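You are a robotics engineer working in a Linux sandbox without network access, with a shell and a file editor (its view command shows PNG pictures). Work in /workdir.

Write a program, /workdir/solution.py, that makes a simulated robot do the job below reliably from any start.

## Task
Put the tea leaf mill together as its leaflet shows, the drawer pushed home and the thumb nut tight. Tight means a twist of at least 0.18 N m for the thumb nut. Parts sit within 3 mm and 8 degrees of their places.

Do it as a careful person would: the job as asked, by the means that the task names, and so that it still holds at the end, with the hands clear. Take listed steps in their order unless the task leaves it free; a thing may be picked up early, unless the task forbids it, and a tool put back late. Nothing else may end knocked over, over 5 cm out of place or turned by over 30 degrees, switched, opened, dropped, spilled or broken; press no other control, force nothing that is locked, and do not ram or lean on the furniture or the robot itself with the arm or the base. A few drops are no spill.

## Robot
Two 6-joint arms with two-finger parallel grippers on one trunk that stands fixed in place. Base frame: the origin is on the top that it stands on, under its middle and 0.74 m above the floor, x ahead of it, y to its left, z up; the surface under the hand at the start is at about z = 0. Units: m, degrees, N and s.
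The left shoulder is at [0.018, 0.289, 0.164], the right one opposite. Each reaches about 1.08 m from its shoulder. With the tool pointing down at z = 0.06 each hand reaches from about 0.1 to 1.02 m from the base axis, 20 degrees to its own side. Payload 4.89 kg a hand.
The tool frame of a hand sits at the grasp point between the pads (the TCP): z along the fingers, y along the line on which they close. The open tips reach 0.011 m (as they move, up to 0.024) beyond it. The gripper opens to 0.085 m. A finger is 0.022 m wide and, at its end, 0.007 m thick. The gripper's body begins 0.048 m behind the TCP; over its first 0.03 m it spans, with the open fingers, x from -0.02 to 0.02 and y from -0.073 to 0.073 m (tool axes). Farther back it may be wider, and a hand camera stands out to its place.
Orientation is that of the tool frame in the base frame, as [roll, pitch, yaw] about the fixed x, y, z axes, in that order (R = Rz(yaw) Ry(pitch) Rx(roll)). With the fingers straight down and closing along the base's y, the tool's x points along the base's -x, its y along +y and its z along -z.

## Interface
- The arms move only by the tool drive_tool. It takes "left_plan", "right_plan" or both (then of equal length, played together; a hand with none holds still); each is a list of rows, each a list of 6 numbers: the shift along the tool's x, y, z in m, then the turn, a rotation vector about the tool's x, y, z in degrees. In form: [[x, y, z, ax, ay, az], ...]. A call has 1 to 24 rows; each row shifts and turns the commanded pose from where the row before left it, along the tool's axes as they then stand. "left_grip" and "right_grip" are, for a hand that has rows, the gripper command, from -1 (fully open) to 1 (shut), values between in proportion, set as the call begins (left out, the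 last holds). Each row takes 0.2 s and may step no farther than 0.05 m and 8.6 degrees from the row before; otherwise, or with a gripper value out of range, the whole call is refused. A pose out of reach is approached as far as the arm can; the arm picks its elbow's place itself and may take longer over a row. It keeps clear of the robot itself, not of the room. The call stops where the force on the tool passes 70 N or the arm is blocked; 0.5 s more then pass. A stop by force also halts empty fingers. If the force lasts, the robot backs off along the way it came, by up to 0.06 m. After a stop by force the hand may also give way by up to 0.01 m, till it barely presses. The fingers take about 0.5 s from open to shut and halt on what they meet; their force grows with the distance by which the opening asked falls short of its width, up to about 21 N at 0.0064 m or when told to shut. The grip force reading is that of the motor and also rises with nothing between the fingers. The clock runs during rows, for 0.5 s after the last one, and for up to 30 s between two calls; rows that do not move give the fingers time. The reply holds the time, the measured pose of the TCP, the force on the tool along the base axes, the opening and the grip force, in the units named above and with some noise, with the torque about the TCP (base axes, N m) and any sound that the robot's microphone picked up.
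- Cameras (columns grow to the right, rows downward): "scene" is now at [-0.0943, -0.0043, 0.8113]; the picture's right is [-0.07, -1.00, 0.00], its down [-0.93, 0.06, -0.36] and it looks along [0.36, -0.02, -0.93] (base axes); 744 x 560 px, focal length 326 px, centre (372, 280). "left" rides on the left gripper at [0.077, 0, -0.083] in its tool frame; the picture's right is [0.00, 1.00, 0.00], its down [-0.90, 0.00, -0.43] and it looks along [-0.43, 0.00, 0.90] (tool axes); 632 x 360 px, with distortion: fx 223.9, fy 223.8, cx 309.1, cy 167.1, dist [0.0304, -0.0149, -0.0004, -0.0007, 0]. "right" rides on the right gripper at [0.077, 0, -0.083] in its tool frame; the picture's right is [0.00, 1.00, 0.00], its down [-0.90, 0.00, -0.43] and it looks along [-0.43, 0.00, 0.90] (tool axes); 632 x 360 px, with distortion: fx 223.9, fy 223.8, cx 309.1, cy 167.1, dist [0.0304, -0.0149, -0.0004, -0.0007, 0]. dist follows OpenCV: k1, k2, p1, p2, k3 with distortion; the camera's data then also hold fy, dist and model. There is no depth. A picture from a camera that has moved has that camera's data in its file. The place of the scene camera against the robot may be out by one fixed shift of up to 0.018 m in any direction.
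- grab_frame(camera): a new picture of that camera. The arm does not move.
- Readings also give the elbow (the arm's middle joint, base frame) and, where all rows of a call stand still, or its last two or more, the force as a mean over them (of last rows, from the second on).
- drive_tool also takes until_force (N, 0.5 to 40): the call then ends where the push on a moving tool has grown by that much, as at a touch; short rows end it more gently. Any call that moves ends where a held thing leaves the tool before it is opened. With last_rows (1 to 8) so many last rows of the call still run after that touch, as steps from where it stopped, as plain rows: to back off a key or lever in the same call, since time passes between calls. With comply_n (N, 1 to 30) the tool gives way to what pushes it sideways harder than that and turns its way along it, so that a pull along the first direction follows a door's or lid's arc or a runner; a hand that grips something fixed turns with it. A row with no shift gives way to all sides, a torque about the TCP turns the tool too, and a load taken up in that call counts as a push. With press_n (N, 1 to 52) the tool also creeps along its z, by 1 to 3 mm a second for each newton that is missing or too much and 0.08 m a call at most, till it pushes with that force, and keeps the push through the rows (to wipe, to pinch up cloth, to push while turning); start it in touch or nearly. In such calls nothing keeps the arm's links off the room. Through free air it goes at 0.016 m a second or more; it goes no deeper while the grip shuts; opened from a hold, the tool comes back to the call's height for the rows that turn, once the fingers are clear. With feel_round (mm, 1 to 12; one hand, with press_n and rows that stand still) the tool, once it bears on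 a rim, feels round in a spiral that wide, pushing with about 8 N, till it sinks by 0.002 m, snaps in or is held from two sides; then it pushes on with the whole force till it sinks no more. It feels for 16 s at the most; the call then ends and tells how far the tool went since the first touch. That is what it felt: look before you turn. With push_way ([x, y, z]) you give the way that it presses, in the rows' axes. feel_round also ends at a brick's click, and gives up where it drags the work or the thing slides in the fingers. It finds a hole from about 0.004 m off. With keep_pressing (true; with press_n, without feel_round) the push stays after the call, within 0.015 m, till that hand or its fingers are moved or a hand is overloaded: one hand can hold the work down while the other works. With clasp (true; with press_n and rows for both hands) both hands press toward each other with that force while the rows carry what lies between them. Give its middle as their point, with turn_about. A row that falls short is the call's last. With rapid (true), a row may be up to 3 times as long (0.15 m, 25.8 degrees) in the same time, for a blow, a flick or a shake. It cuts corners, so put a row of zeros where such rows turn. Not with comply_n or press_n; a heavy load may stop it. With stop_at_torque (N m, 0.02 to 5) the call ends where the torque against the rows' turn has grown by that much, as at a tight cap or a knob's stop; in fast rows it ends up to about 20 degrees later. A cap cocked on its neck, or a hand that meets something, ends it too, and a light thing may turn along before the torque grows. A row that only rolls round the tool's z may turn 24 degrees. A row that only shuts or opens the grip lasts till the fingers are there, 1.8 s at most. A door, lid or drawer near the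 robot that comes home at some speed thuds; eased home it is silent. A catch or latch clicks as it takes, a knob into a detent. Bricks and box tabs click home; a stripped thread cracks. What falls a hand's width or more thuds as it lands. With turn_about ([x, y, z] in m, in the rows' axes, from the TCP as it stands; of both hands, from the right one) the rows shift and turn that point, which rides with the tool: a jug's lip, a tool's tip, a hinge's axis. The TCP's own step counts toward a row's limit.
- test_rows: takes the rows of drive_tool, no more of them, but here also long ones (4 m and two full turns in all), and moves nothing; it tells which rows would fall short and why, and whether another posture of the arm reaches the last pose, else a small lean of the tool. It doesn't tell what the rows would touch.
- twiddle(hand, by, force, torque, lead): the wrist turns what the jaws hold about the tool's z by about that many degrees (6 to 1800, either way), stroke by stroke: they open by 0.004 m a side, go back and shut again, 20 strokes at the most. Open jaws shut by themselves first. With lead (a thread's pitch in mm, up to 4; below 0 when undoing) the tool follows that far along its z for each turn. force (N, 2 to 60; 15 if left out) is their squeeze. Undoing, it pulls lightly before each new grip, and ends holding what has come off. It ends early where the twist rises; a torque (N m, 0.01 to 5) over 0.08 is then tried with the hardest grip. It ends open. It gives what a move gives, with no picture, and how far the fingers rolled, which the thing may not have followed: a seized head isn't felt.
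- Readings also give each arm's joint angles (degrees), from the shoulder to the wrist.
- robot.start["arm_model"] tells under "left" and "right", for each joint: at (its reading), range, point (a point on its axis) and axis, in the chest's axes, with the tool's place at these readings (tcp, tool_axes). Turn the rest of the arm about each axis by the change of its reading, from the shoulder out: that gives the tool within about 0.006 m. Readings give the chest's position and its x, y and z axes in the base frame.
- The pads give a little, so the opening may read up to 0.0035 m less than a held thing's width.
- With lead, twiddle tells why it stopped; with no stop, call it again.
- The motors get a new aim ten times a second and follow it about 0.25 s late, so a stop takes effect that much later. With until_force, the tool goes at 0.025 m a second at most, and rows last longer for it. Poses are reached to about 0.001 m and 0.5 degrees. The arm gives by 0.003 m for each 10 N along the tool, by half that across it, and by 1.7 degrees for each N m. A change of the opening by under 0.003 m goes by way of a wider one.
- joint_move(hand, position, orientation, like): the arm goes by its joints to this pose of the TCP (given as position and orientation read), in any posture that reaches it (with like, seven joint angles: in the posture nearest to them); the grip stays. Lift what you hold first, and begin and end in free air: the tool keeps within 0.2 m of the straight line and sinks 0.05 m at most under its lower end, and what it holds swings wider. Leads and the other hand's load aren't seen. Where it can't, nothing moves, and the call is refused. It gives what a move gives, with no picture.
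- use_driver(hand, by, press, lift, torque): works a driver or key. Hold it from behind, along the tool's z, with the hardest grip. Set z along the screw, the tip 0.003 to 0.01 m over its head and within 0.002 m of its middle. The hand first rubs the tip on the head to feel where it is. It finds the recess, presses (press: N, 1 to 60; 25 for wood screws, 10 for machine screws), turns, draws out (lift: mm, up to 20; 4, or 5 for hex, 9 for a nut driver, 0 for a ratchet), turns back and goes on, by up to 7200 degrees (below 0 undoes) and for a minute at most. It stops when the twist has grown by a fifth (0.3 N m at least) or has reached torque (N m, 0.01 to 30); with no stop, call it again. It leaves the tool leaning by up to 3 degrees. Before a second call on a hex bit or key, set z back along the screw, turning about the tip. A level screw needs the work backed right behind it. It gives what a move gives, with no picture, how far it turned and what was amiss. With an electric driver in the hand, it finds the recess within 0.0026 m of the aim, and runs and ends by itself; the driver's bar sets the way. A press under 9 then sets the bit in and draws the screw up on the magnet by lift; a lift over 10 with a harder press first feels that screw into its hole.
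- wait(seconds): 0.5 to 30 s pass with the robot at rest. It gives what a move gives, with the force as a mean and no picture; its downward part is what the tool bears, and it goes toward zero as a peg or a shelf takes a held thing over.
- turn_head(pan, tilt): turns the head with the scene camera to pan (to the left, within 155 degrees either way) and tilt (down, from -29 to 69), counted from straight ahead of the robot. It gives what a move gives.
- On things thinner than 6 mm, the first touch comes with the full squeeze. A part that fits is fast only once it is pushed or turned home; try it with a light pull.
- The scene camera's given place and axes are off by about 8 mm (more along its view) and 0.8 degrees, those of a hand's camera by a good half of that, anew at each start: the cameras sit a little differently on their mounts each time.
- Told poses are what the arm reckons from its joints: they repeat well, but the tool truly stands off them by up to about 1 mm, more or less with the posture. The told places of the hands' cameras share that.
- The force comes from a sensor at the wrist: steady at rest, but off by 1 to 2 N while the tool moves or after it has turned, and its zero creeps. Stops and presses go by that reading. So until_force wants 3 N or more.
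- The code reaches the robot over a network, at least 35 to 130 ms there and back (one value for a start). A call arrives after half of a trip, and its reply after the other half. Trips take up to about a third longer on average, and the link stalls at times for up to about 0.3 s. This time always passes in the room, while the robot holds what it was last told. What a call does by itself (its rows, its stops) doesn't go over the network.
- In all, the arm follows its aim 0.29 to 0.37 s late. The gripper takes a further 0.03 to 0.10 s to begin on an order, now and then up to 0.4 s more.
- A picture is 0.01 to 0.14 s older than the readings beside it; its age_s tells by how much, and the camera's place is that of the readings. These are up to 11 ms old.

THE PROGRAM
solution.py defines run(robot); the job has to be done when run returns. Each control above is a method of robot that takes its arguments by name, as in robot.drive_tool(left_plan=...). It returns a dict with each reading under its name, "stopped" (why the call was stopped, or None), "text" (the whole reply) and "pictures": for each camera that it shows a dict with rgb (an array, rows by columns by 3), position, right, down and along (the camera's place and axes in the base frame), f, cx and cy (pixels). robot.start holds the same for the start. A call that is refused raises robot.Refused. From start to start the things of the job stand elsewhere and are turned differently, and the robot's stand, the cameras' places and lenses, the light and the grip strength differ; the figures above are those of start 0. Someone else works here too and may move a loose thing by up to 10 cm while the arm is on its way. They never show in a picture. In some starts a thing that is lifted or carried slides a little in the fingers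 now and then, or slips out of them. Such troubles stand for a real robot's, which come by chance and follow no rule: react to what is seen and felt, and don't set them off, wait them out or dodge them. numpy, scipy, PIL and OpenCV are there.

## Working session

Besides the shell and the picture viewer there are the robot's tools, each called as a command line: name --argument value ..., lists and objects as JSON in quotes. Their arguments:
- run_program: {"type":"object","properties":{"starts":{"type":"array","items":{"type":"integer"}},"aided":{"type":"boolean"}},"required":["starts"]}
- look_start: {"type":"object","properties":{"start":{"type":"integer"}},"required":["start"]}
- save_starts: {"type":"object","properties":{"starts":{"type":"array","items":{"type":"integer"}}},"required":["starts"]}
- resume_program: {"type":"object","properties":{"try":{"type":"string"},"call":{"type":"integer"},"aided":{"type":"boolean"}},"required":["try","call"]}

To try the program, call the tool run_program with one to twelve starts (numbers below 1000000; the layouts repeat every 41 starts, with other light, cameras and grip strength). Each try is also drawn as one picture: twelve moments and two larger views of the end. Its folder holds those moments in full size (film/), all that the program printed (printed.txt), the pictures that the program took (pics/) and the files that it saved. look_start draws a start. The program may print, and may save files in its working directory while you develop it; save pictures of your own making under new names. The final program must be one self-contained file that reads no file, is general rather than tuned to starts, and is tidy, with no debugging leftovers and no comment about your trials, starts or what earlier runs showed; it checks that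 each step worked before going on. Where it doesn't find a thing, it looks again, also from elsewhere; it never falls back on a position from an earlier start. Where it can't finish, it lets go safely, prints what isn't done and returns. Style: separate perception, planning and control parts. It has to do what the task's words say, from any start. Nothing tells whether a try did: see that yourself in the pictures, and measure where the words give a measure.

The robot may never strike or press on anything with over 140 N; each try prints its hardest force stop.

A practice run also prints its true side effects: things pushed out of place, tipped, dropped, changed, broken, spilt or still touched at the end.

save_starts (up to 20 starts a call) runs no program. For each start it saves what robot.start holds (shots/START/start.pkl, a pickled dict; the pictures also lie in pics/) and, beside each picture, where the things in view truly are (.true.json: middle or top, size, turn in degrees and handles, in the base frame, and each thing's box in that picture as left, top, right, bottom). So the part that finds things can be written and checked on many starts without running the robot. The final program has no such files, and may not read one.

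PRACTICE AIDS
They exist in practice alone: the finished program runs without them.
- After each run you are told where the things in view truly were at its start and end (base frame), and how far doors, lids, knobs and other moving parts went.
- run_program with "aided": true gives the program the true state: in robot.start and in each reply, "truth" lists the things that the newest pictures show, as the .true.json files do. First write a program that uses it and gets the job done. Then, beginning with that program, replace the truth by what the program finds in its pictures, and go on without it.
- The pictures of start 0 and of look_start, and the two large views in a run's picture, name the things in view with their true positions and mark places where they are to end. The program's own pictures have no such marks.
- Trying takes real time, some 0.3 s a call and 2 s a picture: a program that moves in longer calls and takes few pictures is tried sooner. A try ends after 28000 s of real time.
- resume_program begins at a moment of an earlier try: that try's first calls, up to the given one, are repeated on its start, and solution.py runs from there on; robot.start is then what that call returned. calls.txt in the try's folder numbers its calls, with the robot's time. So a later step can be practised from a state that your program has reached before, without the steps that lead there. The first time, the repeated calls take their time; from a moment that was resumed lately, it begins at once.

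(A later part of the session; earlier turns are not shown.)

```bash
cd /workdir && cat src/f_job.py
```

```text
# =============================================================================
# The job
# =============================================================================


class Job:
    """Fits the parts one by one. Each step is chosen from what is known at the time, so a setback only costs a step."""

    SETBACKS = 20  # for one part
    GIVE = 1.5  # N: the push from the side that a part gives way to as it goes in
    SNUG = 0.1  # N m: the nut has begun to bear
    TIGHT = 0.25  # N m: what the nut needs, and what the wrist's reading may be out by

    def __init__(self, robot):
        self.link, self.world = Link(robot), World()
        self.hands = Hands(self.link, self.world)
        self.eyes = Eyes(self.link, self.hands, self.world)
        self.planner = self.hands.planner
        self.plays = itertools.cycle((0.001, 0.003, -0.001))  # how high over the slot's floor each try holds the drawer

    def do(self):
        """Returns the parts that could not be fitted."""
        for number, part in enumerate((*STEPS, DRAWER)):  # at the end, the drawer must still be home
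            if not self.persist(lambda: self.fit(part), self.SETBACKS):
                return STEPS[number:] or (part,)
        return ()

    def persist(self, action, tries):
        for self.world.setbacks in range(tries):
            try:
                self.get_clear()
                action()
                return True
            except (Setback, self.link.robot.Refused) as setback:
                print("Setback:", setback)
        return False

    def get_clear(self):
        """Lifts the hands out of the work, and forgets what they no longer hold."""
        for side, arm in self.hands.arms.items():
            load = self.world.loads.get(side)
            if load and not arm.holds(load.hold):
                self.release(arm, load)
                self.world.lose(load.part, arm.frame.p)
            self.hands.withdraw(side)

    def let_go(self):
        """Sets down whatever is still held."""
        for side, load in list(self.world.loads.items()):
            self.park(side, load)

    def fit(self, part):
        for _ in range(15):
            if part in self.world.fitted and MILL in self.world.places:
                return self.check(part)
            self.next_step(part)
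        raise Setback(f"the {part.name} gets no nearer to its seat")

    def next_step(self, part):
        world, eyes, planner = self.world, self.eyes, self.planner
        if LEAFLET not in world.places:
            eyes.survey()
        elif MILL not in world.places:
            eyes.seek(MILL)
        elif not eyes.mounts[SIDES[0]]:
            eyes.find_front(eyes.calibrate(SIDES[0]))
        elif not world.front_known:
            eyes.find_front()
        elif world.loads:
            (side, load), = world.loads.items()
            expect(self.hands.arms[side].holds(load.hold), f"the {load.part.name} has slipped out of the fingers")
            choice = load.for_fitting and not load.spoilt and planner.fitting(side, load)
            if choice:
                (self.slide_in if part is DRAWER else self.put_on)(choice, load)
            else:
                self.park(side, load)
        elif not world.form(part):
            if world.lost_at_mill(part) and np.isfinite(eyes.seating(part)):
                world.fitted += (part,)
            else:
                eyes.seek(part)
        elif part in world.tumbled:
            eyes.inspect(part)
        elif HOPPER not in world.fitted and not all(map(planner.at_seat, self.to_fit)):
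            choice = planner.mill_move(self.to_fit)
            if choice:
                self.turn_mill(choice)
            else:
                self.fetch(expect(planner.clearing(MILL), "there is no room round the mill"))
        else:
            self.fetch(self.grasp_for(world.form(part)))

    @property
    def to_fit(self):
        return [part for part in STEPS if part not in self.world.fitted]

    def grasp_for(self, form):
        """The grasp that gets the work on with a loose part; where there is none, the part is to be looked for anew."""
        grasp = self.planner.direct(form) or self.planner.relay(form) or self.planner.clearing(form)
        if not grasp:
            self.world.forget(form.part)
        return expect(grasp, f"the {form.name} cannot be reached where it seems to be")

    def fetch(self, grasp):
        if self.eyes.mounts[grasp.choice.side]:
            self.take(grasp.choice, grasp.load)
        else:
            self.eyes.calibrate(grasp.choice.side)

    def take(self, choice, load):
        """Takes a part up from the table."""
        world, part, hold, side = self.world, load.part, load.hold, choice.side
        form = world.form(part)
        planned = world.places[form]
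        arm = self.hands.reach(choice)
        arm.open(gape(hold))
        try:
            for backs in ((0.07, 0.05), (0.0,)):
                self.eyes.see(side, form)
                place = world.places[form]
                grip = carried(choice.way[-1], planned, Frame(place.p, planned.R) if form.round else place)
                self.hands.check_way(side, [backed_off(grip, back) for back in (*backs, 0)], [part])
                met = arm.feel(*(backed_off(grip, back) for back in backs))
                expect(not met, f"the fingers met something over the {part.name}")
            arm.shut()
            if not arm.grips(hold):
                arm.open(gape(hold))
                world.tumbled.add(part)
                raise Setback(f"the fingers missed the {part.name}")
        except Setback:
            arm.feel(backed_off(arm.state, max(0.08 - arm.state[2], 0)), force=12)
            raise
        load.taken = Frame((arm.frame.inverse() * tool_frame(grip)).p * (1, 0, 1)) * load.taken
        world.loads[side] = load
        world.forget(part)
        self.eyes.look(side)
        arm.move(backed_off(grip, 0.07), choice.way[0], step=0.02)

    def release(self, arm, load):
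        arm.open(slack_grip(load.hold))
        del self.world.loads[arm.side]

    def park(self, side, load):
        """Sets a held part down on the table."""
        world, name = self.world, load.part.name
        choice = expect(self.planner.parking(side, load), f"there is no room for the {name}")
        arm = self.hands.reach(choice)
        spot = tool_frame(choice.way[-1]) * load.in_tool
        self.eyes.look(side)
        down = placing_state(load, spot, choice.way[-1][3])
        self.hands.check_way(side, [down], [])
        arm.feel(shifted(down, -UP * 0.001), force=4)
        expect(arm.holds(load.hold) and arm.state[2] < down[2] + 0.02, f"the {name} did not get to the table")
        if isinstance(load.hold, Pinch) or arm.state[2] > down[2] + 0.008:
            world.tumbled.add(load.part)
        self.release(arm, load)
        world.put(load.form.settled, Frame.upright(*spot.p[:2], 0, spot.yaw))
        arm.move(choice.way[0])
        self.eyes.look(side)

    def turn_mill(self, choice):
        """Takes the mill by its square shank and works it round on the table."""
        world, hold = self.world, MILL.holds[0]
        arm = self.hands.reach(choice)
        arm.open(gape(hold))
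        planned = world.places[MILL]
        self.eyes.see(choice.side, MILL)
        mill = world.places[MILL]
        _, grip, *_, goal, _ = choice.way
        grip = carried(grip, planned, mill)
        expect(not arm.feel(grip), "the fingers met something over the mill")
        start = arm.frame
        try:
            arm.shut()
            expect(arm.grips(hold), "the fingers missed the spindle")
            world.front_known = bool(world.fitted)
            arm.move(*stirring(grip, goal), step=0.012)
        finally:
            moved = arm.frame * start.inverse() * mill
            world.put(MILL, Frame.upright(*moved.p[:2], 0, moved.yaw))
            arm.open(gape(hold))
        arm.move(raised(arm.state, PERCH))
        self.eyes.look(choice.side)

    def line_up(self, arm, goal):
        """Looks and moves in turn, till the hand is at the goal, which follows from the mill and the load as seen."""
        for count in range(5):
            self.eyes.see(arm.side, MILL, may_hide=True)
            state = goal()
            miss = np.abs(state - arm.state)
            if count and miss[:3].max() < 0.002 and miss[3:].max() < 1.5:
                return
            self.hands.check_way(arm.side, [state], [MILL, *self.world.fitted])
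            expect(not arm.feel(raised(state, arm.state[2]), state), "the part met something on its way to the mill")
        raise Setback("the part does not come into line with the mill")

    def put_on(self, choice, load):
        """Lowers a held part over the spindle to its seat."""
        world, part = self.world, load.part
        arm = self.hands.reach(choice)
        load.misses += 1

        def state(height):
            return shifted(placing_state(load, world.seat(part), choice.way[0][3]), UP * (height - part.seat[2]))

        def left():
            """How far it has still to go."""
            return arm.state[2] - state(part.seat[2] + part.release)[2]

        self.line_up(arm, lambda: state(SPINDLE_TIP + 0.008))
        push = 5 if part is NUT else 12
        arm.feel(state(SPINDLE_TIP + 0.004), state(part.seat[2] + part.release - 0.0015), force=push, comply_n=self.GIVE)
        for _ in range(2):
            if arm.holds(load.hold) and left() > 0.002:
                self.eyes.look(arm.side)
            if arm.holds(load.hold) and left() > 0.002:
                arm.feel_round()
            if arm.holds(load.hold) and left() > 0.002:
                arm.feel(shifted(arm.state, -UP * (left() + 0.0015)), force=push, comply_n=self.GIVE)
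        expect(arm.holds(load.hold), f"the {part.name} has slipped out of the fingers")
        expect(left() < part.leeway, f"the {part.name} does not go down")
        world.fitted += (part,)
        try:
            if part is NUT:
                self.tighten(arm, load.hold, choice.way[0][3])
        finally:
            self.release(arm, load)
        arm.move(raised(arm.state, choice.way[0][2]), step=0.02)

    def tighten(self, arm, hold, yaw):
        """Screws the held nut down in long strokes, each from this yaw, and twists it tight once it bears."""
        again = shifted(holding_state(hold, self.world.seat(NUT), yaw, 0), UP * 0.001)
        for _ in range(25):
            if arm.roll(yaw - 2 * STROKE, THREAD_LEAD, stop_at_torque=self.SNUG):
                reply = self.link.call("twiddle", hand=arm.side, by=90, force=15, torque=self.TIGHT, lead=1000 * THREAD_LEAD)
                self.world.nut_tight = "torque asked" in (reply["stopped"] or "")
                if self.world.nut_tight:
                    return
            arm.open(slack_grip(hold))
            arm.roll(yaw)
            arm.move(again)
            arm.shut()
            expect(arm.grips(hold), "the thumb nut has come off")
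        raise Setback("the thumb nut does not get tight")

    def slide_in(self, choice, load):
        """Slides the held drawer into its slot as far as the fingers allow, and pushes it home."""
        world, play = self.world, next(self.plays)
        arm = self.hands.reach(choice)
        load.misses += 1

        def states():
            return drawer_states(load, world.places[MILL], choice.way[0][3], play)

        self.line_up(arm, lambda: states()[0])
        mill, (out, inside) = world.places[MILL], states()
        first_depth, last_depth = mill.local([out[:3], inside[:3]])[:, 1]
        way = [at_depth(out, mill, first_depth + 0.005), at_depth(out, mill, first_depth + 0.024)]
        try:
            for depth in (first_depth + 0.024, last_depth):
                arm.feel(*way, force=10, comply_n=self.GIVE)
                self.eyes.see(arm.side, MILL, may_hide=True)
                mill = world.places[MILL]
                expect(arm.holds(load.hold) and mill.local(arm.state[:3])[1] > depth - 0.004, "the drawer does not go in")
                way = [at_depth(arm.state, mill, last_depth)]
        except Setback:
            arm.feel(at_depth(arm.state, world.last_seen[MILL], first_depth - 0.004), force=10)
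            raise
        self.release(arm, load)
        world.fitted += (DRAWER,)
        self.push_home(arm, *choice.way[0][3:])

    def push_home(self, arm, yaw, tilt):
        mill = self.world.places[MILL]
        behind, home = pushing_states(mill, yaw + wrap(4 * (mill.yaw - yaw)) / 4, tilt)
        expect(not arm.feel(behind), "the fingers met something before the drawer")
        arm.shut()
        arm.feel(shifted(home, mill.R[:, 1] * 0.002), force=3)
        clear = shifted(arm.state, -mill.R[:, 1] * 0.015)
        arm.move(clear, step=0.01)
        arm.move(raised(clear, PERCH))
        arm.open()

    def check(self, part):
        """Looks whether a fitted part is in its seat, and sets about mending it if not."""
        world, out = self.world, self.eyes.seating(part)
        if out < part.leeway and (part is not NUT or world.nut_tight):
            return
        if np.isinf(out):
            world.lose(part, world.seat(part).p)
        elif part is DRAWER:
            choice = expect(self.planner.pushing(), "the drawer's knob cannot be reached")
            self.push_home(self.hands.reach(choice), *choice.way[0][3:])
        else:
            self.take_again(expect(self.planner.at_seat(part), f"the {part.name} cannot be reached"), out)
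        raise Setback(f"the {part.name} was not home")

    def take_again(self, grasp, out):
        """Takes hold of a part that stands so far out of its seat: the nut to tighten it, another to put it on anew."""
        world, load, yaw = self.world, grasp.load, grasp.choice.way[0][3]
        part, arm = load.part, self.hands.reach(grasp.choice)
        arm.open(gape(load.hold))
        self.eyes.see(arm.side, MILL, may_hide=True)
        grip = shifted(placing_state(load, world.seat(part), yaw), UP * (out if part is NUT else max(out, part.release)))
        expect(not arm.feel(grip), f"the fingers met something over the {part.name}")
        arm.shut()
        try:
            expect(arm.grips(load.hold), f"the fingers missed the {part.name}")
            if part is NUT:
                self.tighten(arm, load.hold, yaw)
            else:
                world.unfit(part)
                world.loads[arm.side] = load
        finally:
            if arm.side not in world.loads:
                arm.open(gape(load.hold))


def run(robot):
    job = Job(robot)
    undone = job.do()
    if undone:
        job.persist(job.let_go, 3)
        print("Not done:", ", ".join(part.name for part in undone))
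```

```bash
cd /workdir && sed -n 275,340p src/c_perception.py; cat src/e_control.py
```

```text
            rows.append(row.reshape(len(points), -1) * spread / span)
            misses.append(offsets / span)
            weights.append(np.clip((strengths - 2) / 6, 0, 1))
            body.support += np.sum((strengths > 2.5) & (np.abs(offsets) < 1))
            body.points += len(points)
        rows, misses, weights = np.vstack(rows), np.concatenate(misses), np.concatenate(weights)
        step = np.zeros(len(spread))
        for scale in (1.0, 0.7, 0.5, 0.4, 0.4):
            trust = weights / (1 + ((misses - rows @ step) / scale) ** 2) ** 2
            step = np.linalg.solve(rows.T @ (trust[:, None] * rows) + np.eye(len(step)),
                                   rows.T @ (trust * misses) - change.ravel() / spread)
        change += (step * spread).reshape(-1, 6)
    for view, frame in zip(views, frames):
        view.frame = frame
    return [replace(last, place=body.place * Frame.twist(step), support=last.support / max(last.points, 1))
            for body, last, step in zip(bodies, moved, change)], Frame.twist(change[mount])


def best_place(score, middle, step, reach, yaws):
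    """Searches the table round a point, coarse to fine, for the place and yaw with the highest score."""
    turn = yaws[1] - yaws[0] if len(yaws) > 1 else 0
    for _ in range(4):
        grid = np.arange(-reach, reach + 1) * step
        points = middle + np.array(list(itertools.product(grid, grid, [0.0])))
        scores = np.array([score(points, yaw) for yaw in yaws])
        row, column = np.unravel_index(scores.argmax(), scores.shape)
        yaw, middle = yaws[row], points[column]
        step, turn, reach = step / 2.2, turn / 2.2, 2
        yaws = np.unique(yaw + turn * np.arange(-2, 3))
    return Frame.upright(*middle, yaw)


def best_turn(bodies, lead=0):
    """Of one thing in several turns, the one that fits best in edges and colours; the first of them has this lead."""
    return max(bodies, key=lambda body: body.merit + 2 * bodies[0].points * body.colour + lead * (body is bodies[0]))


class Search:
    """Looks in one view for things on the table, first by their colours and then by their edges."""

    GOOD = 0.25  # the least quality of a find

    def __init__(self, view, table, known=()):
        self.view, self.table, self.known = view, table, known
        self.unexplained = view.open.copy()
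        for body in known:
            self.unexplained &= ~self.silhouette(body, 1)

    def silhouette(self, body, grown):
        mask = np.zeros(self.unexplained.shape, np.uint8)
        for piece in body.shape.pieces:
            self.view.cover(mask, body.place(piece))
        return cv2.dilate(mask, np.ones((2 * grown + 1,) * 2, np.uint8)) > 0

    def within(self, points):
        return ((points[..., :2] > self.table[0] + 0.015) & (points[..., :2] < self.table[1] - 0.015)).all(axis=-1)

    def on_table(self, body):
        """Whether a body is within the table's bounds, where nothing else stands, and the table shows round it."""
        middle = body.place(body.shape.vertices.mean(axis=0))
        free = all(box_distance(other.place.local(middle), *other.shape.bounds) > 0.008 for other in self.known)
        band = self.silhouette(body, 8) & ~self.silhouette(body, 2) & self.unexplained
        return self.within(middle) and free and np.sum(self.view.colours[1][band] < 0.05) > 0.4 * band.sum()

    def cover_sum(self, shape, turn, points, images):
        """For the turned shape at each of the points: the images (by material) summed over it, and its apparent area."""


# =============================================================================
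# Control
# =============================================================================


class Link:
    """Calls the robot and keeps its newest readings."""

    def __init__(self, robot):
        self.robot, self.readings = robot, robot.start

    def call(self, control, **arguments):
        self.readings = getattr(self.robot, control)(**arguments)
        return self.readings


class Arm:
    """Moves one hand along straight ways, by touch where asked."""

    MAX_ROWS = 24
    LAST_STEP = 0.002  # a short last row ends a move calmly and exactly
    STILL = [0.0] * 6

    def __init__(self, link, side, linkage):
        self.link, self.side, self.linkage = link, side, linkage

    def reading(self, name):
        return self.link.readings[f"{self.side}_{name}"]

    @property
    def opening(self):
        return self.reading("opening")

    @property
    def frame(self):
        return Frame(self.reading("position"),
                     Rotation.from_euler("xyz", self.reading("orientation"), degrees=True).as_matrix())

    @property
    def state(self):
        frame = self.frame
        yaw = azimuth(frame.R[:, 1]) - 90
        tilt = np.degrees(np.arctan2(frame.R[:, 2] @ heading(yaw), -frame.R[2, 2]))
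        return self.linkage.unwound([*frame.p, yaw, tilt])

    def drive(self, rows, **options):
        """Returns why it was stopped or fell short, or None."""
        if "grip" in options:
            options[f"{self.side}_grip"] = options.pop("grip")
        reply = self.link.call("drive_tool", **{f"{self.side}_plan": rows}, **options)
        return reply["stopped"] or ("the arm fell short" if "out of reach" in reply["text"] else None)

    def go(self, goals, step, **options):
        """Goes through the states in straight lines. Returns why it did not get there, or None."""
        way = np.array([self.state, *goals], float)
        states = np.vstack([way[0], *(between(a, b, step, turn=8.0)[1:] for a, b in zip(way, way[1:]))])
        last = states[max(len(states) - 2, 0)] - way[-1]
        length = max(np.linalg.norm(last[:3]), np.linalg.norm(last[3:]) / 400)
        if length > 1.5 * self.LAST_STEP:
            states = np.insert(states, -1, way[-1] + last * self.LAST_STEP / length, axis=0)
        for start in range(1, len(states), self.MAX_ROWS):
            frames = [self.frame, *map(tool_frame, states[start:start + self.MAX_ROWS])]
            steps = [a.inverse() * b for a, b in zip(frames, frames[1:])]
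            rows = [[*map(float, s.p), *map(float, Rotation.from_matrix(s.R).as_rotvec(degrees=True))] for s in steps]
            if not options and "fall short" in self.link.robot.test_rows(**{f"{self.side}_plan": rows})["text"]:
                return "the arm would fall short"
            stopped = self.drive(rows, **options)
            if stopped:
                return stopped
        return None

    def move(self, *goals, step=0.025):
        """Goes through the states in free air."""
        stopped = self.go(goals, step)
        expect(not stopped, stopped)

    def feel(self, *goals, force=5.0, **options):
        """Goes slowly through the states till it meets something; tells whether it did."""
        return bool(self.go(goals, 0.005, until_force=force, **options))

    def roll(self, yaw, lead=0.0, **options):
        """Turns the tool about its own axis to this yaw, as on a thread of this lead. Returns why it was stopped, or None."""
        turn = float(self.state[3] - yaw)
        count = int(abs(turn) // 20) + 1
        return self.drive([[0.0, 0.0, lead * turn / 360, 0.0, 0.0, 0.0], *[[0.0] * 5 + [turn / count]] * count], **options)

    def feel_round(self):
        """Feels round for the way down, with a light push."""
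        self.drive([self.STILL] * 2, press_n=8, feel_round=3, push_way=[*map(float, -self.frame.R[2])])

    def grips(self, hold):
        """Whether the shut fingers stand as far apart as they should."""
        return abs(self.opening + 0.0005 - hold.width) < 0.0032

    def holds(self, hold):
        """Whether there is still something between them."""
        return self.opening > 0.3 * hold.width

    def open(self, opening=FULL_OPENING):
        command = float(np.interp(opening, [0.0, 0.0177, 0.0297, 0.0423, 0.0552, 0.0683, 0.085],
                                  [1.0, 0.6, 0.3, 0.0, -0.3, -0.6, -1.0]))
        self.drive([self.STILL] * 2, grip=command)

    def shut(self):
        self.drive([self.STILL] * 3, grip=1.0)


class Hands:
    """Brings the two hands about the room, each out of the other's way."""

    def __init__(self, link, world):
        model, chest = link.readings["arm_model"], np.array(link.readings["chest position"])
        self.world = world
        self.arms = {side: Arm(link, side, Linkage(model[side], chest)) for side in SIDES}
        self.planner = Planner(world, self.arms)

    def space(self, side):
        return self.planner.space(side, self.arms[side].opening, self.world.loads.get(side))

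    def follow(self, side, corners):
        arm = self.arms[side]
        for corner in corners:
            self.world.trails[arm.linkage].append(arm.state)
            arm.move(corner, step=0.025 if side in self.world.loads else 0.04)

    def travel(self, side, goal):
        """Goes to the state by a clear way; tells whether there was one."""
        corners = self.space(side).route(self.arms[side].state, self.arms[side].linkage.unwound(goal))
        self.follow(side, corners or ())
        return bool(corners)

    def reach(self, choice):
        """Clears the other arm away and goes to the first state of the chosen way. Returns the arm."""
        for side, corners in expect(self.planner.moves(choice), "there is no clear way"):
            self.follow(side, corners)
        return self.arms[choice.side]

    def withdraw(self, side):
        arm = self.arms[side]
        for corner in self.space(side).way_out(arm.state):
            if np.linalg.norm((corner - arm.state)[:3]) > 0.01:
                arm.feel(corner, force=12)

    def check_way(self, side, states, touching):
        """That a way, from where the hand is, is still clear."""
        way = [self.arms[side].state, *states]
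        states = np.vstack([between(a, b) for a, b in zip(way, way[1:])])
        expect(self.space(side).gaps(states, True, touching).min() > -0.003, "something is in the way")


class Eyes:
    """Takes pictures with the hands' cameras and keeps the world up to date with them."""

    def __init__(self, link, hands, world):
        self.link, self.hands, self.world = link, hands, world
        self.cameras = {side: arm.frame.inverse() * camera_frame(link.readings["pictures"][side])
                        for side, arm in hands.arms.items()}
        self.mounts = dict.fromkeys(SIDES)  # how each camera truly sits against that, once it is known

    def view(self, side):
        arm, other = self.hands.arms[side], self.hands.arms[OTHER[side]]
        capsules = [*MAST, *arm_capsules(arm.linkage, arm.state)[:6], *arm_capsules(other.linkage, other.state)]
        picture = self.link.robot.grab_frame(camera=side)["pictures"][side]
        return View(picture, arm.frame, arm.opening, self.cameras[side], capsules, self.mounts[side])

    def look(self, side):
        """Takes in a new view and returns it, with the things that it shows."""
        view, load = self.view(side), self.world.loads.get(side)
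        return view, take_in(self.world, view, [follow_load(view, load, bodies_of(self.world))] if load else [])

    def see(self, side, thing, within=0.012, may_hide=False):
        """Looks for a thing that should be in view, and insists that it is still much where it was."""
        before = self.world.places[thing]
        _, shown = self.look(side)
        if thing.part not in shown and not may_hide:
            self.world.forget(thing.part)
        change = before.inverse() * self.world.places[thing]
        expect(np.linalg.norm(change.p[:2]) < within and (thing.round or abs(change.yaw) < 6), f"the {thing.name} has moved")

    def look_from(self, target, bearing, slant, distance, sides=None, close=False):
        """Like look, from a state as near to this as may be; if possible with the hand that is at work."""
        arms = self.hands.arms
        sides = sides or sorted(SIDES, key=lambda side: (not self.mounts[side], arms[side].state[2] > 0.4))
        choice = first(self.hands.planner.viewing(side, target, bearing, slant, distance, close) for side in sides)
        if choice is None:
            return None, {}
        arm = self.hands.reach(choice)
        if close:
            self.look(choice.side)
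            self.hands.check_way(choice.side, choice.way[-1:], [])
            expect(not arm.feel(choice.way[-1]), "the hand met something")
        sight = self.look(choice.side)
        if close:
            arm.move(choice.way[0])
        return sight

    def survey(self):
        """Finds the table, the wall, the leaflet and the things of the job from high above."""
        world, arms = self.world, self.hands.arms
        extent = max(max(a[1], b[1]) + radius for a, b, radius in arm_capsules(arms["left"].linkage, arms["left"].state))
        world.wall = max(world.wall, extent + 0.015)
        for arm in arms.values():
            arm.move(raised(arm.state, 0.44), step=0.04)
        views = []
        for (x, tilt), side in itertools.product(((0.38, 20), (0.335, -20)), reversed(SIDES)):
            if self.hands.travel(side, [x, 0.25 * arms[side].linkage.side, 0.49, 0, tilt]):
                views.append(self.view(side))
        bounds = np.array([view.table_bounds() for view in expect(views, "no lookout can be reached")])
        world.table = np.array([bounds[:, 0].min(axis=0), bounds[:, 1].max(axis=0)])
        world.wall = max(world.wall, np.median(bounds[:, 1, 1]) + 0.005)
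        world.put(LEAFLET, expect(find_leaflet(views), "the leaflet is not to be seen"))
        for view in reversed(views):  # those that face the parts first
            take_in(world, view)

    def seek(self, part):
        """Looks for a part from all sides of where it was last seen, and then all over the table."""
        last = self.world.last_seen.get(part)
        lookouts = [(last.p, bearing, 20, 0.36) for bearing in (0, 120, -120)] if last else []
        lookouts += [(np.array([x, y, 0]), azimuth(np.array([x - 0.25, y])), 15, 0.42)
                     for x in (0.3, 0.08, 0.6) for y in (0, -0.35, 0.35)]
        if not any(part in self.look_from(*lookout)[1] for lookout in lookouts):
            self.world.tumbled.add(part)
            raise Setback(f"the {part.name} is not to be found")

    def inspect(self, part):
        """Looks closely from three sides at a part that may have fallen over, to tell how it lies."""
        world, views = self.world, []
        spot = world.last_seen[part].p
        side = "left" if spot[1] > 0.3 else "right"
        if not self.mounts[side]:
            self.calibrate(side)
        for turn in (0, 80, -80):
            bearing = azimuth(spot - self.hands.arms[side].linkage.base) + turn
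            view, shown = self.look_from(world.last_seen[part](part.middle * UP), bearing, 45, 0.2, [side], close=True)
            expect(np.linalg.norm(world.last_seen[part].p - spot) < 0.04, f"the {part.name} has moved")
            views += [view] if view else []
        world.forget(part)
        world.put(*expect(attitude(world, part, views), f"it is not plain how the {part.name} lies"))
        world.tumbled.discard(part)

    def seating(self, part):
        """How far a part stands out of its seat (infinite if it is not there); in doubt, by most of three views."""
        world, outs = self.world, []
        for turn in (90, 135, 45, 180, 0):
            view, shown = self.look_from(world.seat(part)(part.middle), world.places[MILL].yaw + turn, 35, 0.24)
            outs += [seat_check(view, world, part)] if MILL in shown else []
            if outs and (np.median(outs) < part.leeway or len(outs) == 3):
                return np.median(outs)
        world.forget(MILL)
        raise Setback("the mill is not to be seen")

    def calibrate(self, side):
        """Finds how a camera truly sits, from views of the mill across its four corners."""
        mill, views = self.world.places[MILL], []
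        bearing = mill.yaw % 90 - 45
        for turn, slant, distance in ((0, 0, 0.27), (90, 50, 0.3), (0, -25, 0.28), (-90, 50, 0.3)):
            view, shown = self.look_from(mill((0, 0, 0.08)), bearing + turn, slant, distance, [side])
            if MILL in shown:
                expect(np.linalg.norm(shown[MILL].place.p - mill.p) < 0.035, "the mill has moved")
                views.append(view)
        self.mounts[side] = expect(len(views) >= 3 and calibrate(self.world, views), "the views of the mill do not agree")
        return views

    def find_front(self, views=()):
        """Looks at the mill's sides till it is plain which of them has the slot."""
        world = self.world
        signs = [slot_signs(view, world.places[MILL]) for view in views]
        for turn in (90, 45, 225, 135, 315, 0, 180, 270):
            if front_of(signs) is not None:
                break
            mill = world.places[MILL]
            view, shown = self.look_from(mill((0, 0, 0.06)), mill.yaw + turn, 48, 0.32)
            signs += [slot_signs(view, world.places[MILL])] if MILL in shown else []
        expect(front_of(signs) is not None, "the drawer's slot is not to be seen")
        world.put(MILL, world.places[MILL] * Frame.upright(0, 0, 0, 90 * front_of(signs)))
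        world.front_known = True
```

```bash
cd /workdir && cat src/b_parts.py
```

```text
# =============================================================================
# The things of the job (lengths of shapes in mm, all others in m)
# =============================================================================


@dataclass(frozen=True)
class Hold:
    """A way to take an upright part between the pads."""

    point: tuple  # in the part's frame: what the pads meet on, and the lowest that they may reach
    width: float
    tilts: tuple  # of the tool, the best first
    yaws: tuple = ()  # of the tool against the part; none where any will do


@dataclass(frozen=True)
class Pinch:
    """A way to take a part that has fallen over: along one of its axes, which must lie level."""

    axis: int
    point: tuple  # in the part's frame: between the middles of the pads
    width: float


@dataclass(frozen=True, eq=False)
class Thing:
    """Its frame lies in its foot, with z up as it stands in the finished mill."""

    name: str
    shape: Shape
    round: bool = False
    likeness: int = 1  # how many times in a turn it looks much the same
    seat: tuple = ()  # its place in the mill's frame
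    preset: float = 0.0  # how far round it is put on, for the nut to drag it back
    release: float = 0.0  # how far over its seat the fingers let go of it
    leeway: float = 0.004  # how far out of its seat it may seem to stand when it is home
    holds: tuple = ()  # to fit it
    spare_holds: tuple = ()  # only to fetch it from an awkward place
    falls: tuple = ()  # how else it may come to lie: turned about which of its axes, and how far
    pinches: tuple = ()
    inner: Frame = Frame()  # the part's own frame in this one

    @property
    def part(self):
        return self

    @property
    def settled(self):
        return self

    @property
    def forms(self):
        """As it stands, and as it may lie."""
        return [self, *(tipped(self, *fall) for fall in self.falls)]

    @property
    def height(self):
        return float(self.shape.bounds[1][Z])

    @property
    def middle(self):
        return np.mean(self.shape.bounds, axis=0)

    @cached_property
    def radius(self):
        return float(np.linalg.norm((self.shape.vertices - self.middle)[:, :2], axis=1).max())


@dataclass(frozen=True, eq=False)
class Fallen(Thing):
    """A part that is turned about one of its axes. Its frame lies on the table under it."""

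    upright: Thing = None
    axis: int = X
    angle: float = 0.0

    @property
    def part(self):
        return self.upright

    @property
    def settled(self):
        """The form in which it comes to rest if it is let go like this."""
        angles = [0, *(angle for axis, angle in self.part.falls if axis == self.axis)]
        return tipped(self.part, self.axis, min(angles, key=lambda angle: abs(angle - self.angle)))


@cache
def tipped(part, axis, angle):
    if angle == 0:
        return part
    turn = Frame.twist(np.r_[0, 0, 0, np.radians(angle) * AXES[axis]]) * Frame(-UP * part.middle)
    inner = Frame(-UP * turn(part.shape.vertices).min(axis=0)) * turn
    still_round = part.round and angle % 180 == 0
    return Fallen(part.name, part.shape.at(inner), still_round, likeness=1 if still_round or part is CRANK else 2,
                  upright=part, axis=axis, angle=angle, inner=inner)


FACING_FRONT = Rotation.from_euler("x", 90, degrees=True).as_matrix()
ANY_TILT = (0, -32, -50)

# The drawer's slot opens toward the mill's -y; the crank is to point along its +x.
MILL = Thing(
    "leaf mill base",
    block("iron", -65.4, 65.4, -65.4, 65.4, 0, 11.2)
    + block("walnut", -52.7, -29.3, -52.7, 52.7, 11.2, 50.4)
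    + block("walnut", 29.3, 52.7, -52.7, 52.7, 11.2, 50.4)
    + block("walnut", -29.3, 29.3, 31, 52.6, 11.2, 50.4)
    + block("walnut", -55.3, 55.3, -55.3, 55.3, 50.4, 75)
    + lathe("brass", [(32.7, 75), (32.7, 80.9), (25.8, 80.9), (25.8, 75)], sides=48)
    + lathe("steel", [(5, 75), (5, 147.5)], hollow=False, sides=16)
    + block("steel", -3.5, 3.5, -3.5, 3.5, 147.5, 158)
    + lathe("steel", [(2.3, 158), (2.3, 170)], hollow=False, sides=16),
    likeness=4, holds=(Hold((0, 0, 0.1485), 0.007, (0,), (0, 90, 180, 270)),))
SPINDLE_TIP, THREAD_LEAD = 0.170, 0.00125
KNOB_HOME = -0.0705  # along the mill's y: the end of the drawer's knob

DRAWER = Thing(
    "powder drawer",
    sweep([rectangle(-27.9, 27.9, -40.3, 34.5, 0), rectangle(-27.9, 27.9, -40.3, 34.5, 34),
           rectangle(-24.7, 24.7, -36.8, 31.8, 34), rectangle(-24.7, 24.7, -36.8, 31.8, 3.1)], "beech", False)
    + (sweep([rectangle(-25.9, 25.9, -14.9, 14.9, -40.5), rectangle(-27.9, 27.9, -17, 17, -34.5)], "beech", False)
       + lathe("brass", [(3.7, 40.3), (3.7, 48.1), (7.8, 48.5), (7.8, 58.7), (5.9, 60.8)], False, 16)
       ).at(Frame((0, 0, 0.017), FACING_FRONT)),
    likeness=2, seat=(0, -0.010, 0.014), leeway=0.0025,
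    holds=(Hold((0, -0.025, 0.008), 0.056, (-32, -42), (-90,)),),
    spare_holds=(*(Hold((0, y, 0.008), 0.056, ANY_TILT, (-90, 90)) for y in (-0.02, 0, 0.02)),
                 Hold((0, 0.036, 0.02), 0.009, ANY_TILT, (0, 180)),
                 *(Hold((x, 0, 0.014), 0.004, (0, -32), (-90, 90)) for x in (-0.026, 0.026))),
    falls=((X, -90), (X, -180), (Y, 90), (Y, -90)),
    pinches=(Pinch(X, (0, 0, 0.017), 0.056), Pinch(Y, (0, 0.036, 0.03), 0.008), Pinch(Z, (0, 0, 0.017), 0.034)))
CONE = Thing(
    "burr cone",
    lathe("ceramic", [(16, 0), (16.1, 9.3), (10.1, 26), (5.2, 26), (5.2, 0)]),
    round=True, seat=(0, 0, 0.075), release=0.0075,
    holds=(Hold((0, 0, 0.002), 0.032, (-32, -42)),),
    spare_holds=(Hold((0, 0, 0.002), 0.032, ANY_TILT),),
    falls=((X, 90), (X, 110), (X, 180)),
    pinches=(Pinch(X, (0, 0, 0.009), 0.032), Pinch(Z, (0, 0, 0.013), 0.026)))
RING = Thing(
    "burr ring",
    lathe("iron", [(23.7, 0), (23.7, 20), (19.7, 20), (19.7, 0)]),
    round=True, seat=(0, 0, 0.075),
    holds=(Hold((0, 0, 0.008), 0.048, (-32, -42)),),
    spare_holds=(Hold((0, 0, 0.004), 0.048, ANY_TILT),),
    falls=((X, 90),),
    pinches=(Pinch(X, (0, 0, 0.01), 0.048), Pinch(Z, (0, 0, 0.01), 0.02)))
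HOPPER = Thing(
    "copper hopper",
    lathe("copper", [(27.6, 0), (27, 19), (28.4, 44), (29.2, 50), (27, 50), (25.4, 19), (24.8, 0)]),
    round=True, seat=(0, 0, 0.081),
    holds=(Hold((0, 0, 0.028), 0.058, (0,)), Hold((0, 0, 0.025), 0.058, (-32,))),
    spare_holds=(Hold((0, 0, 0.025), 0.058, ANY_TILT),),
    falls=((X, 90), (X, 180)),
    pinches=(Pinch(X, (0, 0, 0.028), 0.058), Pinch(Z, (0, 0, 0.025), 0.05)))
LID = Thing(
    "hopper lid",
    lathe("iron", [(23.5, 0), (23.5, 6), (29, 6), (29, 10), (11.4, 11.8), (11.4, 22.8), (5.2, 22.8), (5.2, 0)]),
    round=True, seat=(0, 0, 0.125),
    holds=(Hold((0, 0, 0.014), 0.023, (0, -32)),),
    spare_holds=(Hold((0, 0, 0.014), 0.023, ANY_TILT),),
    falls=((X, 90), (X, 144), (X, 180)),
    pinches=(Pinch(X, (0, 0, 0.008), 0.058), Pinch(Z, (0, 0, 0.011), 0.023)))
CRANK = Thing(
    "mill crank",
    sweep([square(9.6, 0), square(9.6, 10.8), square(4.3, 10.8), square(4.3, 0)], "steel", True)
    + block("steel", 9.6, 76, -5.5, 5.5, 1, 4.2)
    + lathe("walnut", [(7.8, 6), (10.6, 15.7), (10.6, 30), (8, 35)], False, 16).at(Frame((0.072, 0, 0))),
    seat=(0, 0, 0.147), preset=4.5, leeway=0.006,
    holds=(Hold((0, 0, 0.002), 0.020, (0,), (0, 180)), Hold((0, 0, 0.002), 0.020, (-25,), (180,))),
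    spare_holds=(Hold((0, 0, 0.002), 0.020, ANY_TILT, (180,)), Hold((0.072, 0, 0.014), 0.021, ANY_TILT)),
    falls=((X, 90), (X, -90), (Y, -162)),
    pinches=(Pinch(X, (0.072, 0, 0.024), 0.021), Pinch(Y, (0, 0, 0.005), 0.02), Pinch(Z, (0, 0, 0.005), 0.011)))
NUT = Thing(
    "thumb nut",
    lathe("brass", [(8, 0), (8, 3.5), (14, 3.5), (14, 13.4), (13.1, 15), (3.2, 15), (3.2, 0)]),
    round=True, seat=(0, 0, 0.158), release=0.007,
    holds=(Hold((0, 0, 0.005), 0.028, (0,)),),
    spare_holds=(Hold((0, 0, 0.003), 0.028, ANY_TILT),),
    falls=((X, 90), (X, 180)),
    pinches=(Pinch(X, (0, 0, 0.009), 0.028), Pinch(Z, (0, 0, 0.0075), 0.015)))

STEPS = (DRAWER, CONE, RING, HOPPER, LID, CRANK, NUT)  # in the leaflet's order

# The leaflet leans back from its foot line: x points behind it, y along the line.
LEAFLET_HALF_WIDTH, LEAFLET_TOP, LEAFLET_LEAN, LEAFLET_DEPTH = 0.21, 0.265, 0.134, 0.193
LEAFLET_FACE, LEAFLET_BACK = (sweep([rectangle(x, x + 1, -210, 210, 0), rectangle(134, 135, -210, 210, 265)], "paper", False)
                              for x in (0, 192))
LEAFLET = Thing("leaflet", LEAFLET_FACE + LEAFLET_BACK)

FULL_OPENING = 0.085


def tip_reach(opening):
    """How far the finger tips reach beyond the TCP."""
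    return float(np.interp(opening, [0.0, 0.018, 0.030, 0.042, 0.055, 0.068, 0.085],
                           [0.0240, 0.0242, 0.0235, 0.0222, 0.0200, 0.0166, 0.0109]))


@cache
def mill_shape(fitted):
    return sum((part.shape.at(Frame(part.seat)) for part in fitted), MILL.shape)


@dataclass
class Load:
    """A part in a hand. Its frames are given in the tool frame."""

    form: Thing  # the part, as it is to be set down
    hold: Hold | Pinch
    taken: Frame  # how it sat in the hand when the fingers shut
    for_fitting: bool = True  # else it is to be set down again
    looked: Frame = None  # how it then seemed to sit, to the camera
    slip: Frame = Frame()  # how it has moved since
    misses: int = 0  # how often it has failed to go in

    @property
    def part(self):
        return self.form.part

    @property
    def spoilt(self):
        """Whether it had better be set down and taken anew."""
        change = self.pads.inverse() * self.slip * self.pads
        return self.misses > 1 or change.p[2] < -0.008 or change.lean > 12

    @property
    def in_tool(self):
        return self.slip * self.taken

    @property
    def pads(self):
        """Where the pads bear on it, with y from pad to pad and z along the part's own."""
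        up = unit(self.in_tool.R[:, 2] * (1, 0, 1))
        return Frame((0, 0, tip_reach(self.hold.width) - 0.008), np.column_stack([np.cross((0, 1, 0), up), (0, 1, 0), up]))


class Setback(Exception):
    """A step did not go as planned."""


def expect(condition, otherwise):
    if not condition:
        raise Setback(otherwise)
    return condition


class Places(dict):
    """By thing: where it stands or lies by itself."""

    def __missing__(self, thing):
        raise Setback(f"the {thing.name} is not where it was")


@dataclass
class World:
    """What is known of the room. Places are frames in the robot's base frame."""

    wall: float = 0.52  # y of the wall along the table's left edge; at the least, just beyond the left arm's foot
    table: np.ndarray = None  # its least and its greatest x and y
    places: Places = field(default_factory=Places)
    last_seen: dict = field(default_factory=dict)  # by part: the same, also when it has gone from there
    tumbled: set = field(default_factory=set)  # the parts that may lie any way up
    loads: dict = field(default_factory=dict)  # side: what that hand holds
    fitted: tuple = ()
    nut_tight: bool = False
    front_known: bool = False  # till then, the mill's place may be out by quarter turns
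    trails: dict = field(default_factory=lambda: defaultdict(list))  # by linkage: the states that its ways went by
    setbacks: int = 0  # with the part in hand

    @property
    def caution(self):
        """How much wider a berth the arms give each other and the mast: by turns, so that no way is just tried again."""
        return (0.0, 0.008, 0.0, 0.016)[self.setbacks % 4]

    @property
    def floor(self):
        """The height above which a hand is clear of all that may be moved, or is not found yet."""
        return 0.19 if LEAFLET in self.places else 0.3

    def loose(self, thing):
        return thing not in self.fitted and all(load.part is not thing for load in self.loads.values())

    def form(self, part):
        """The part as it stands or lies; None where its place is not known."""
        return first(thing for thing in self.places if thing.part is part)

    def forget(self, part):
        self.places.pop(self.form(part), None)

    def put(self, thing, place):
        self.forget(thing.part)
        self.places[thing] = self.last_seen[thing.part] = place

    def unfit(self, part):
        self.fitted = tuple(other for other in self.fitted if other is not part)

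    def lose(self, part, point):
        """Notes that a part has fallen from about this point."""
        self.unfit(part)
        self.tumbled.add(part)
        self.last_seen[part] = Frame(point * (1, 1, 0))

    def lost_at_mill(self, part):
        return part in self.tumbled and part in self.last_seen and np.linalg.norm(self.last_seen[part].p - self.places[MILL].p) < 0.13

    def shape(self, thing):
        return mill_shape(self.fitted) if thing is MILL else thing.shape

    def seat(self, part):
        return self.places[MILL] * Frame.upright(*part.seat, part.preset)

    def everything(self):
        return {**self.places, **{part: self.seat(part) for part in self.fitted if MILL in self.places}}
```

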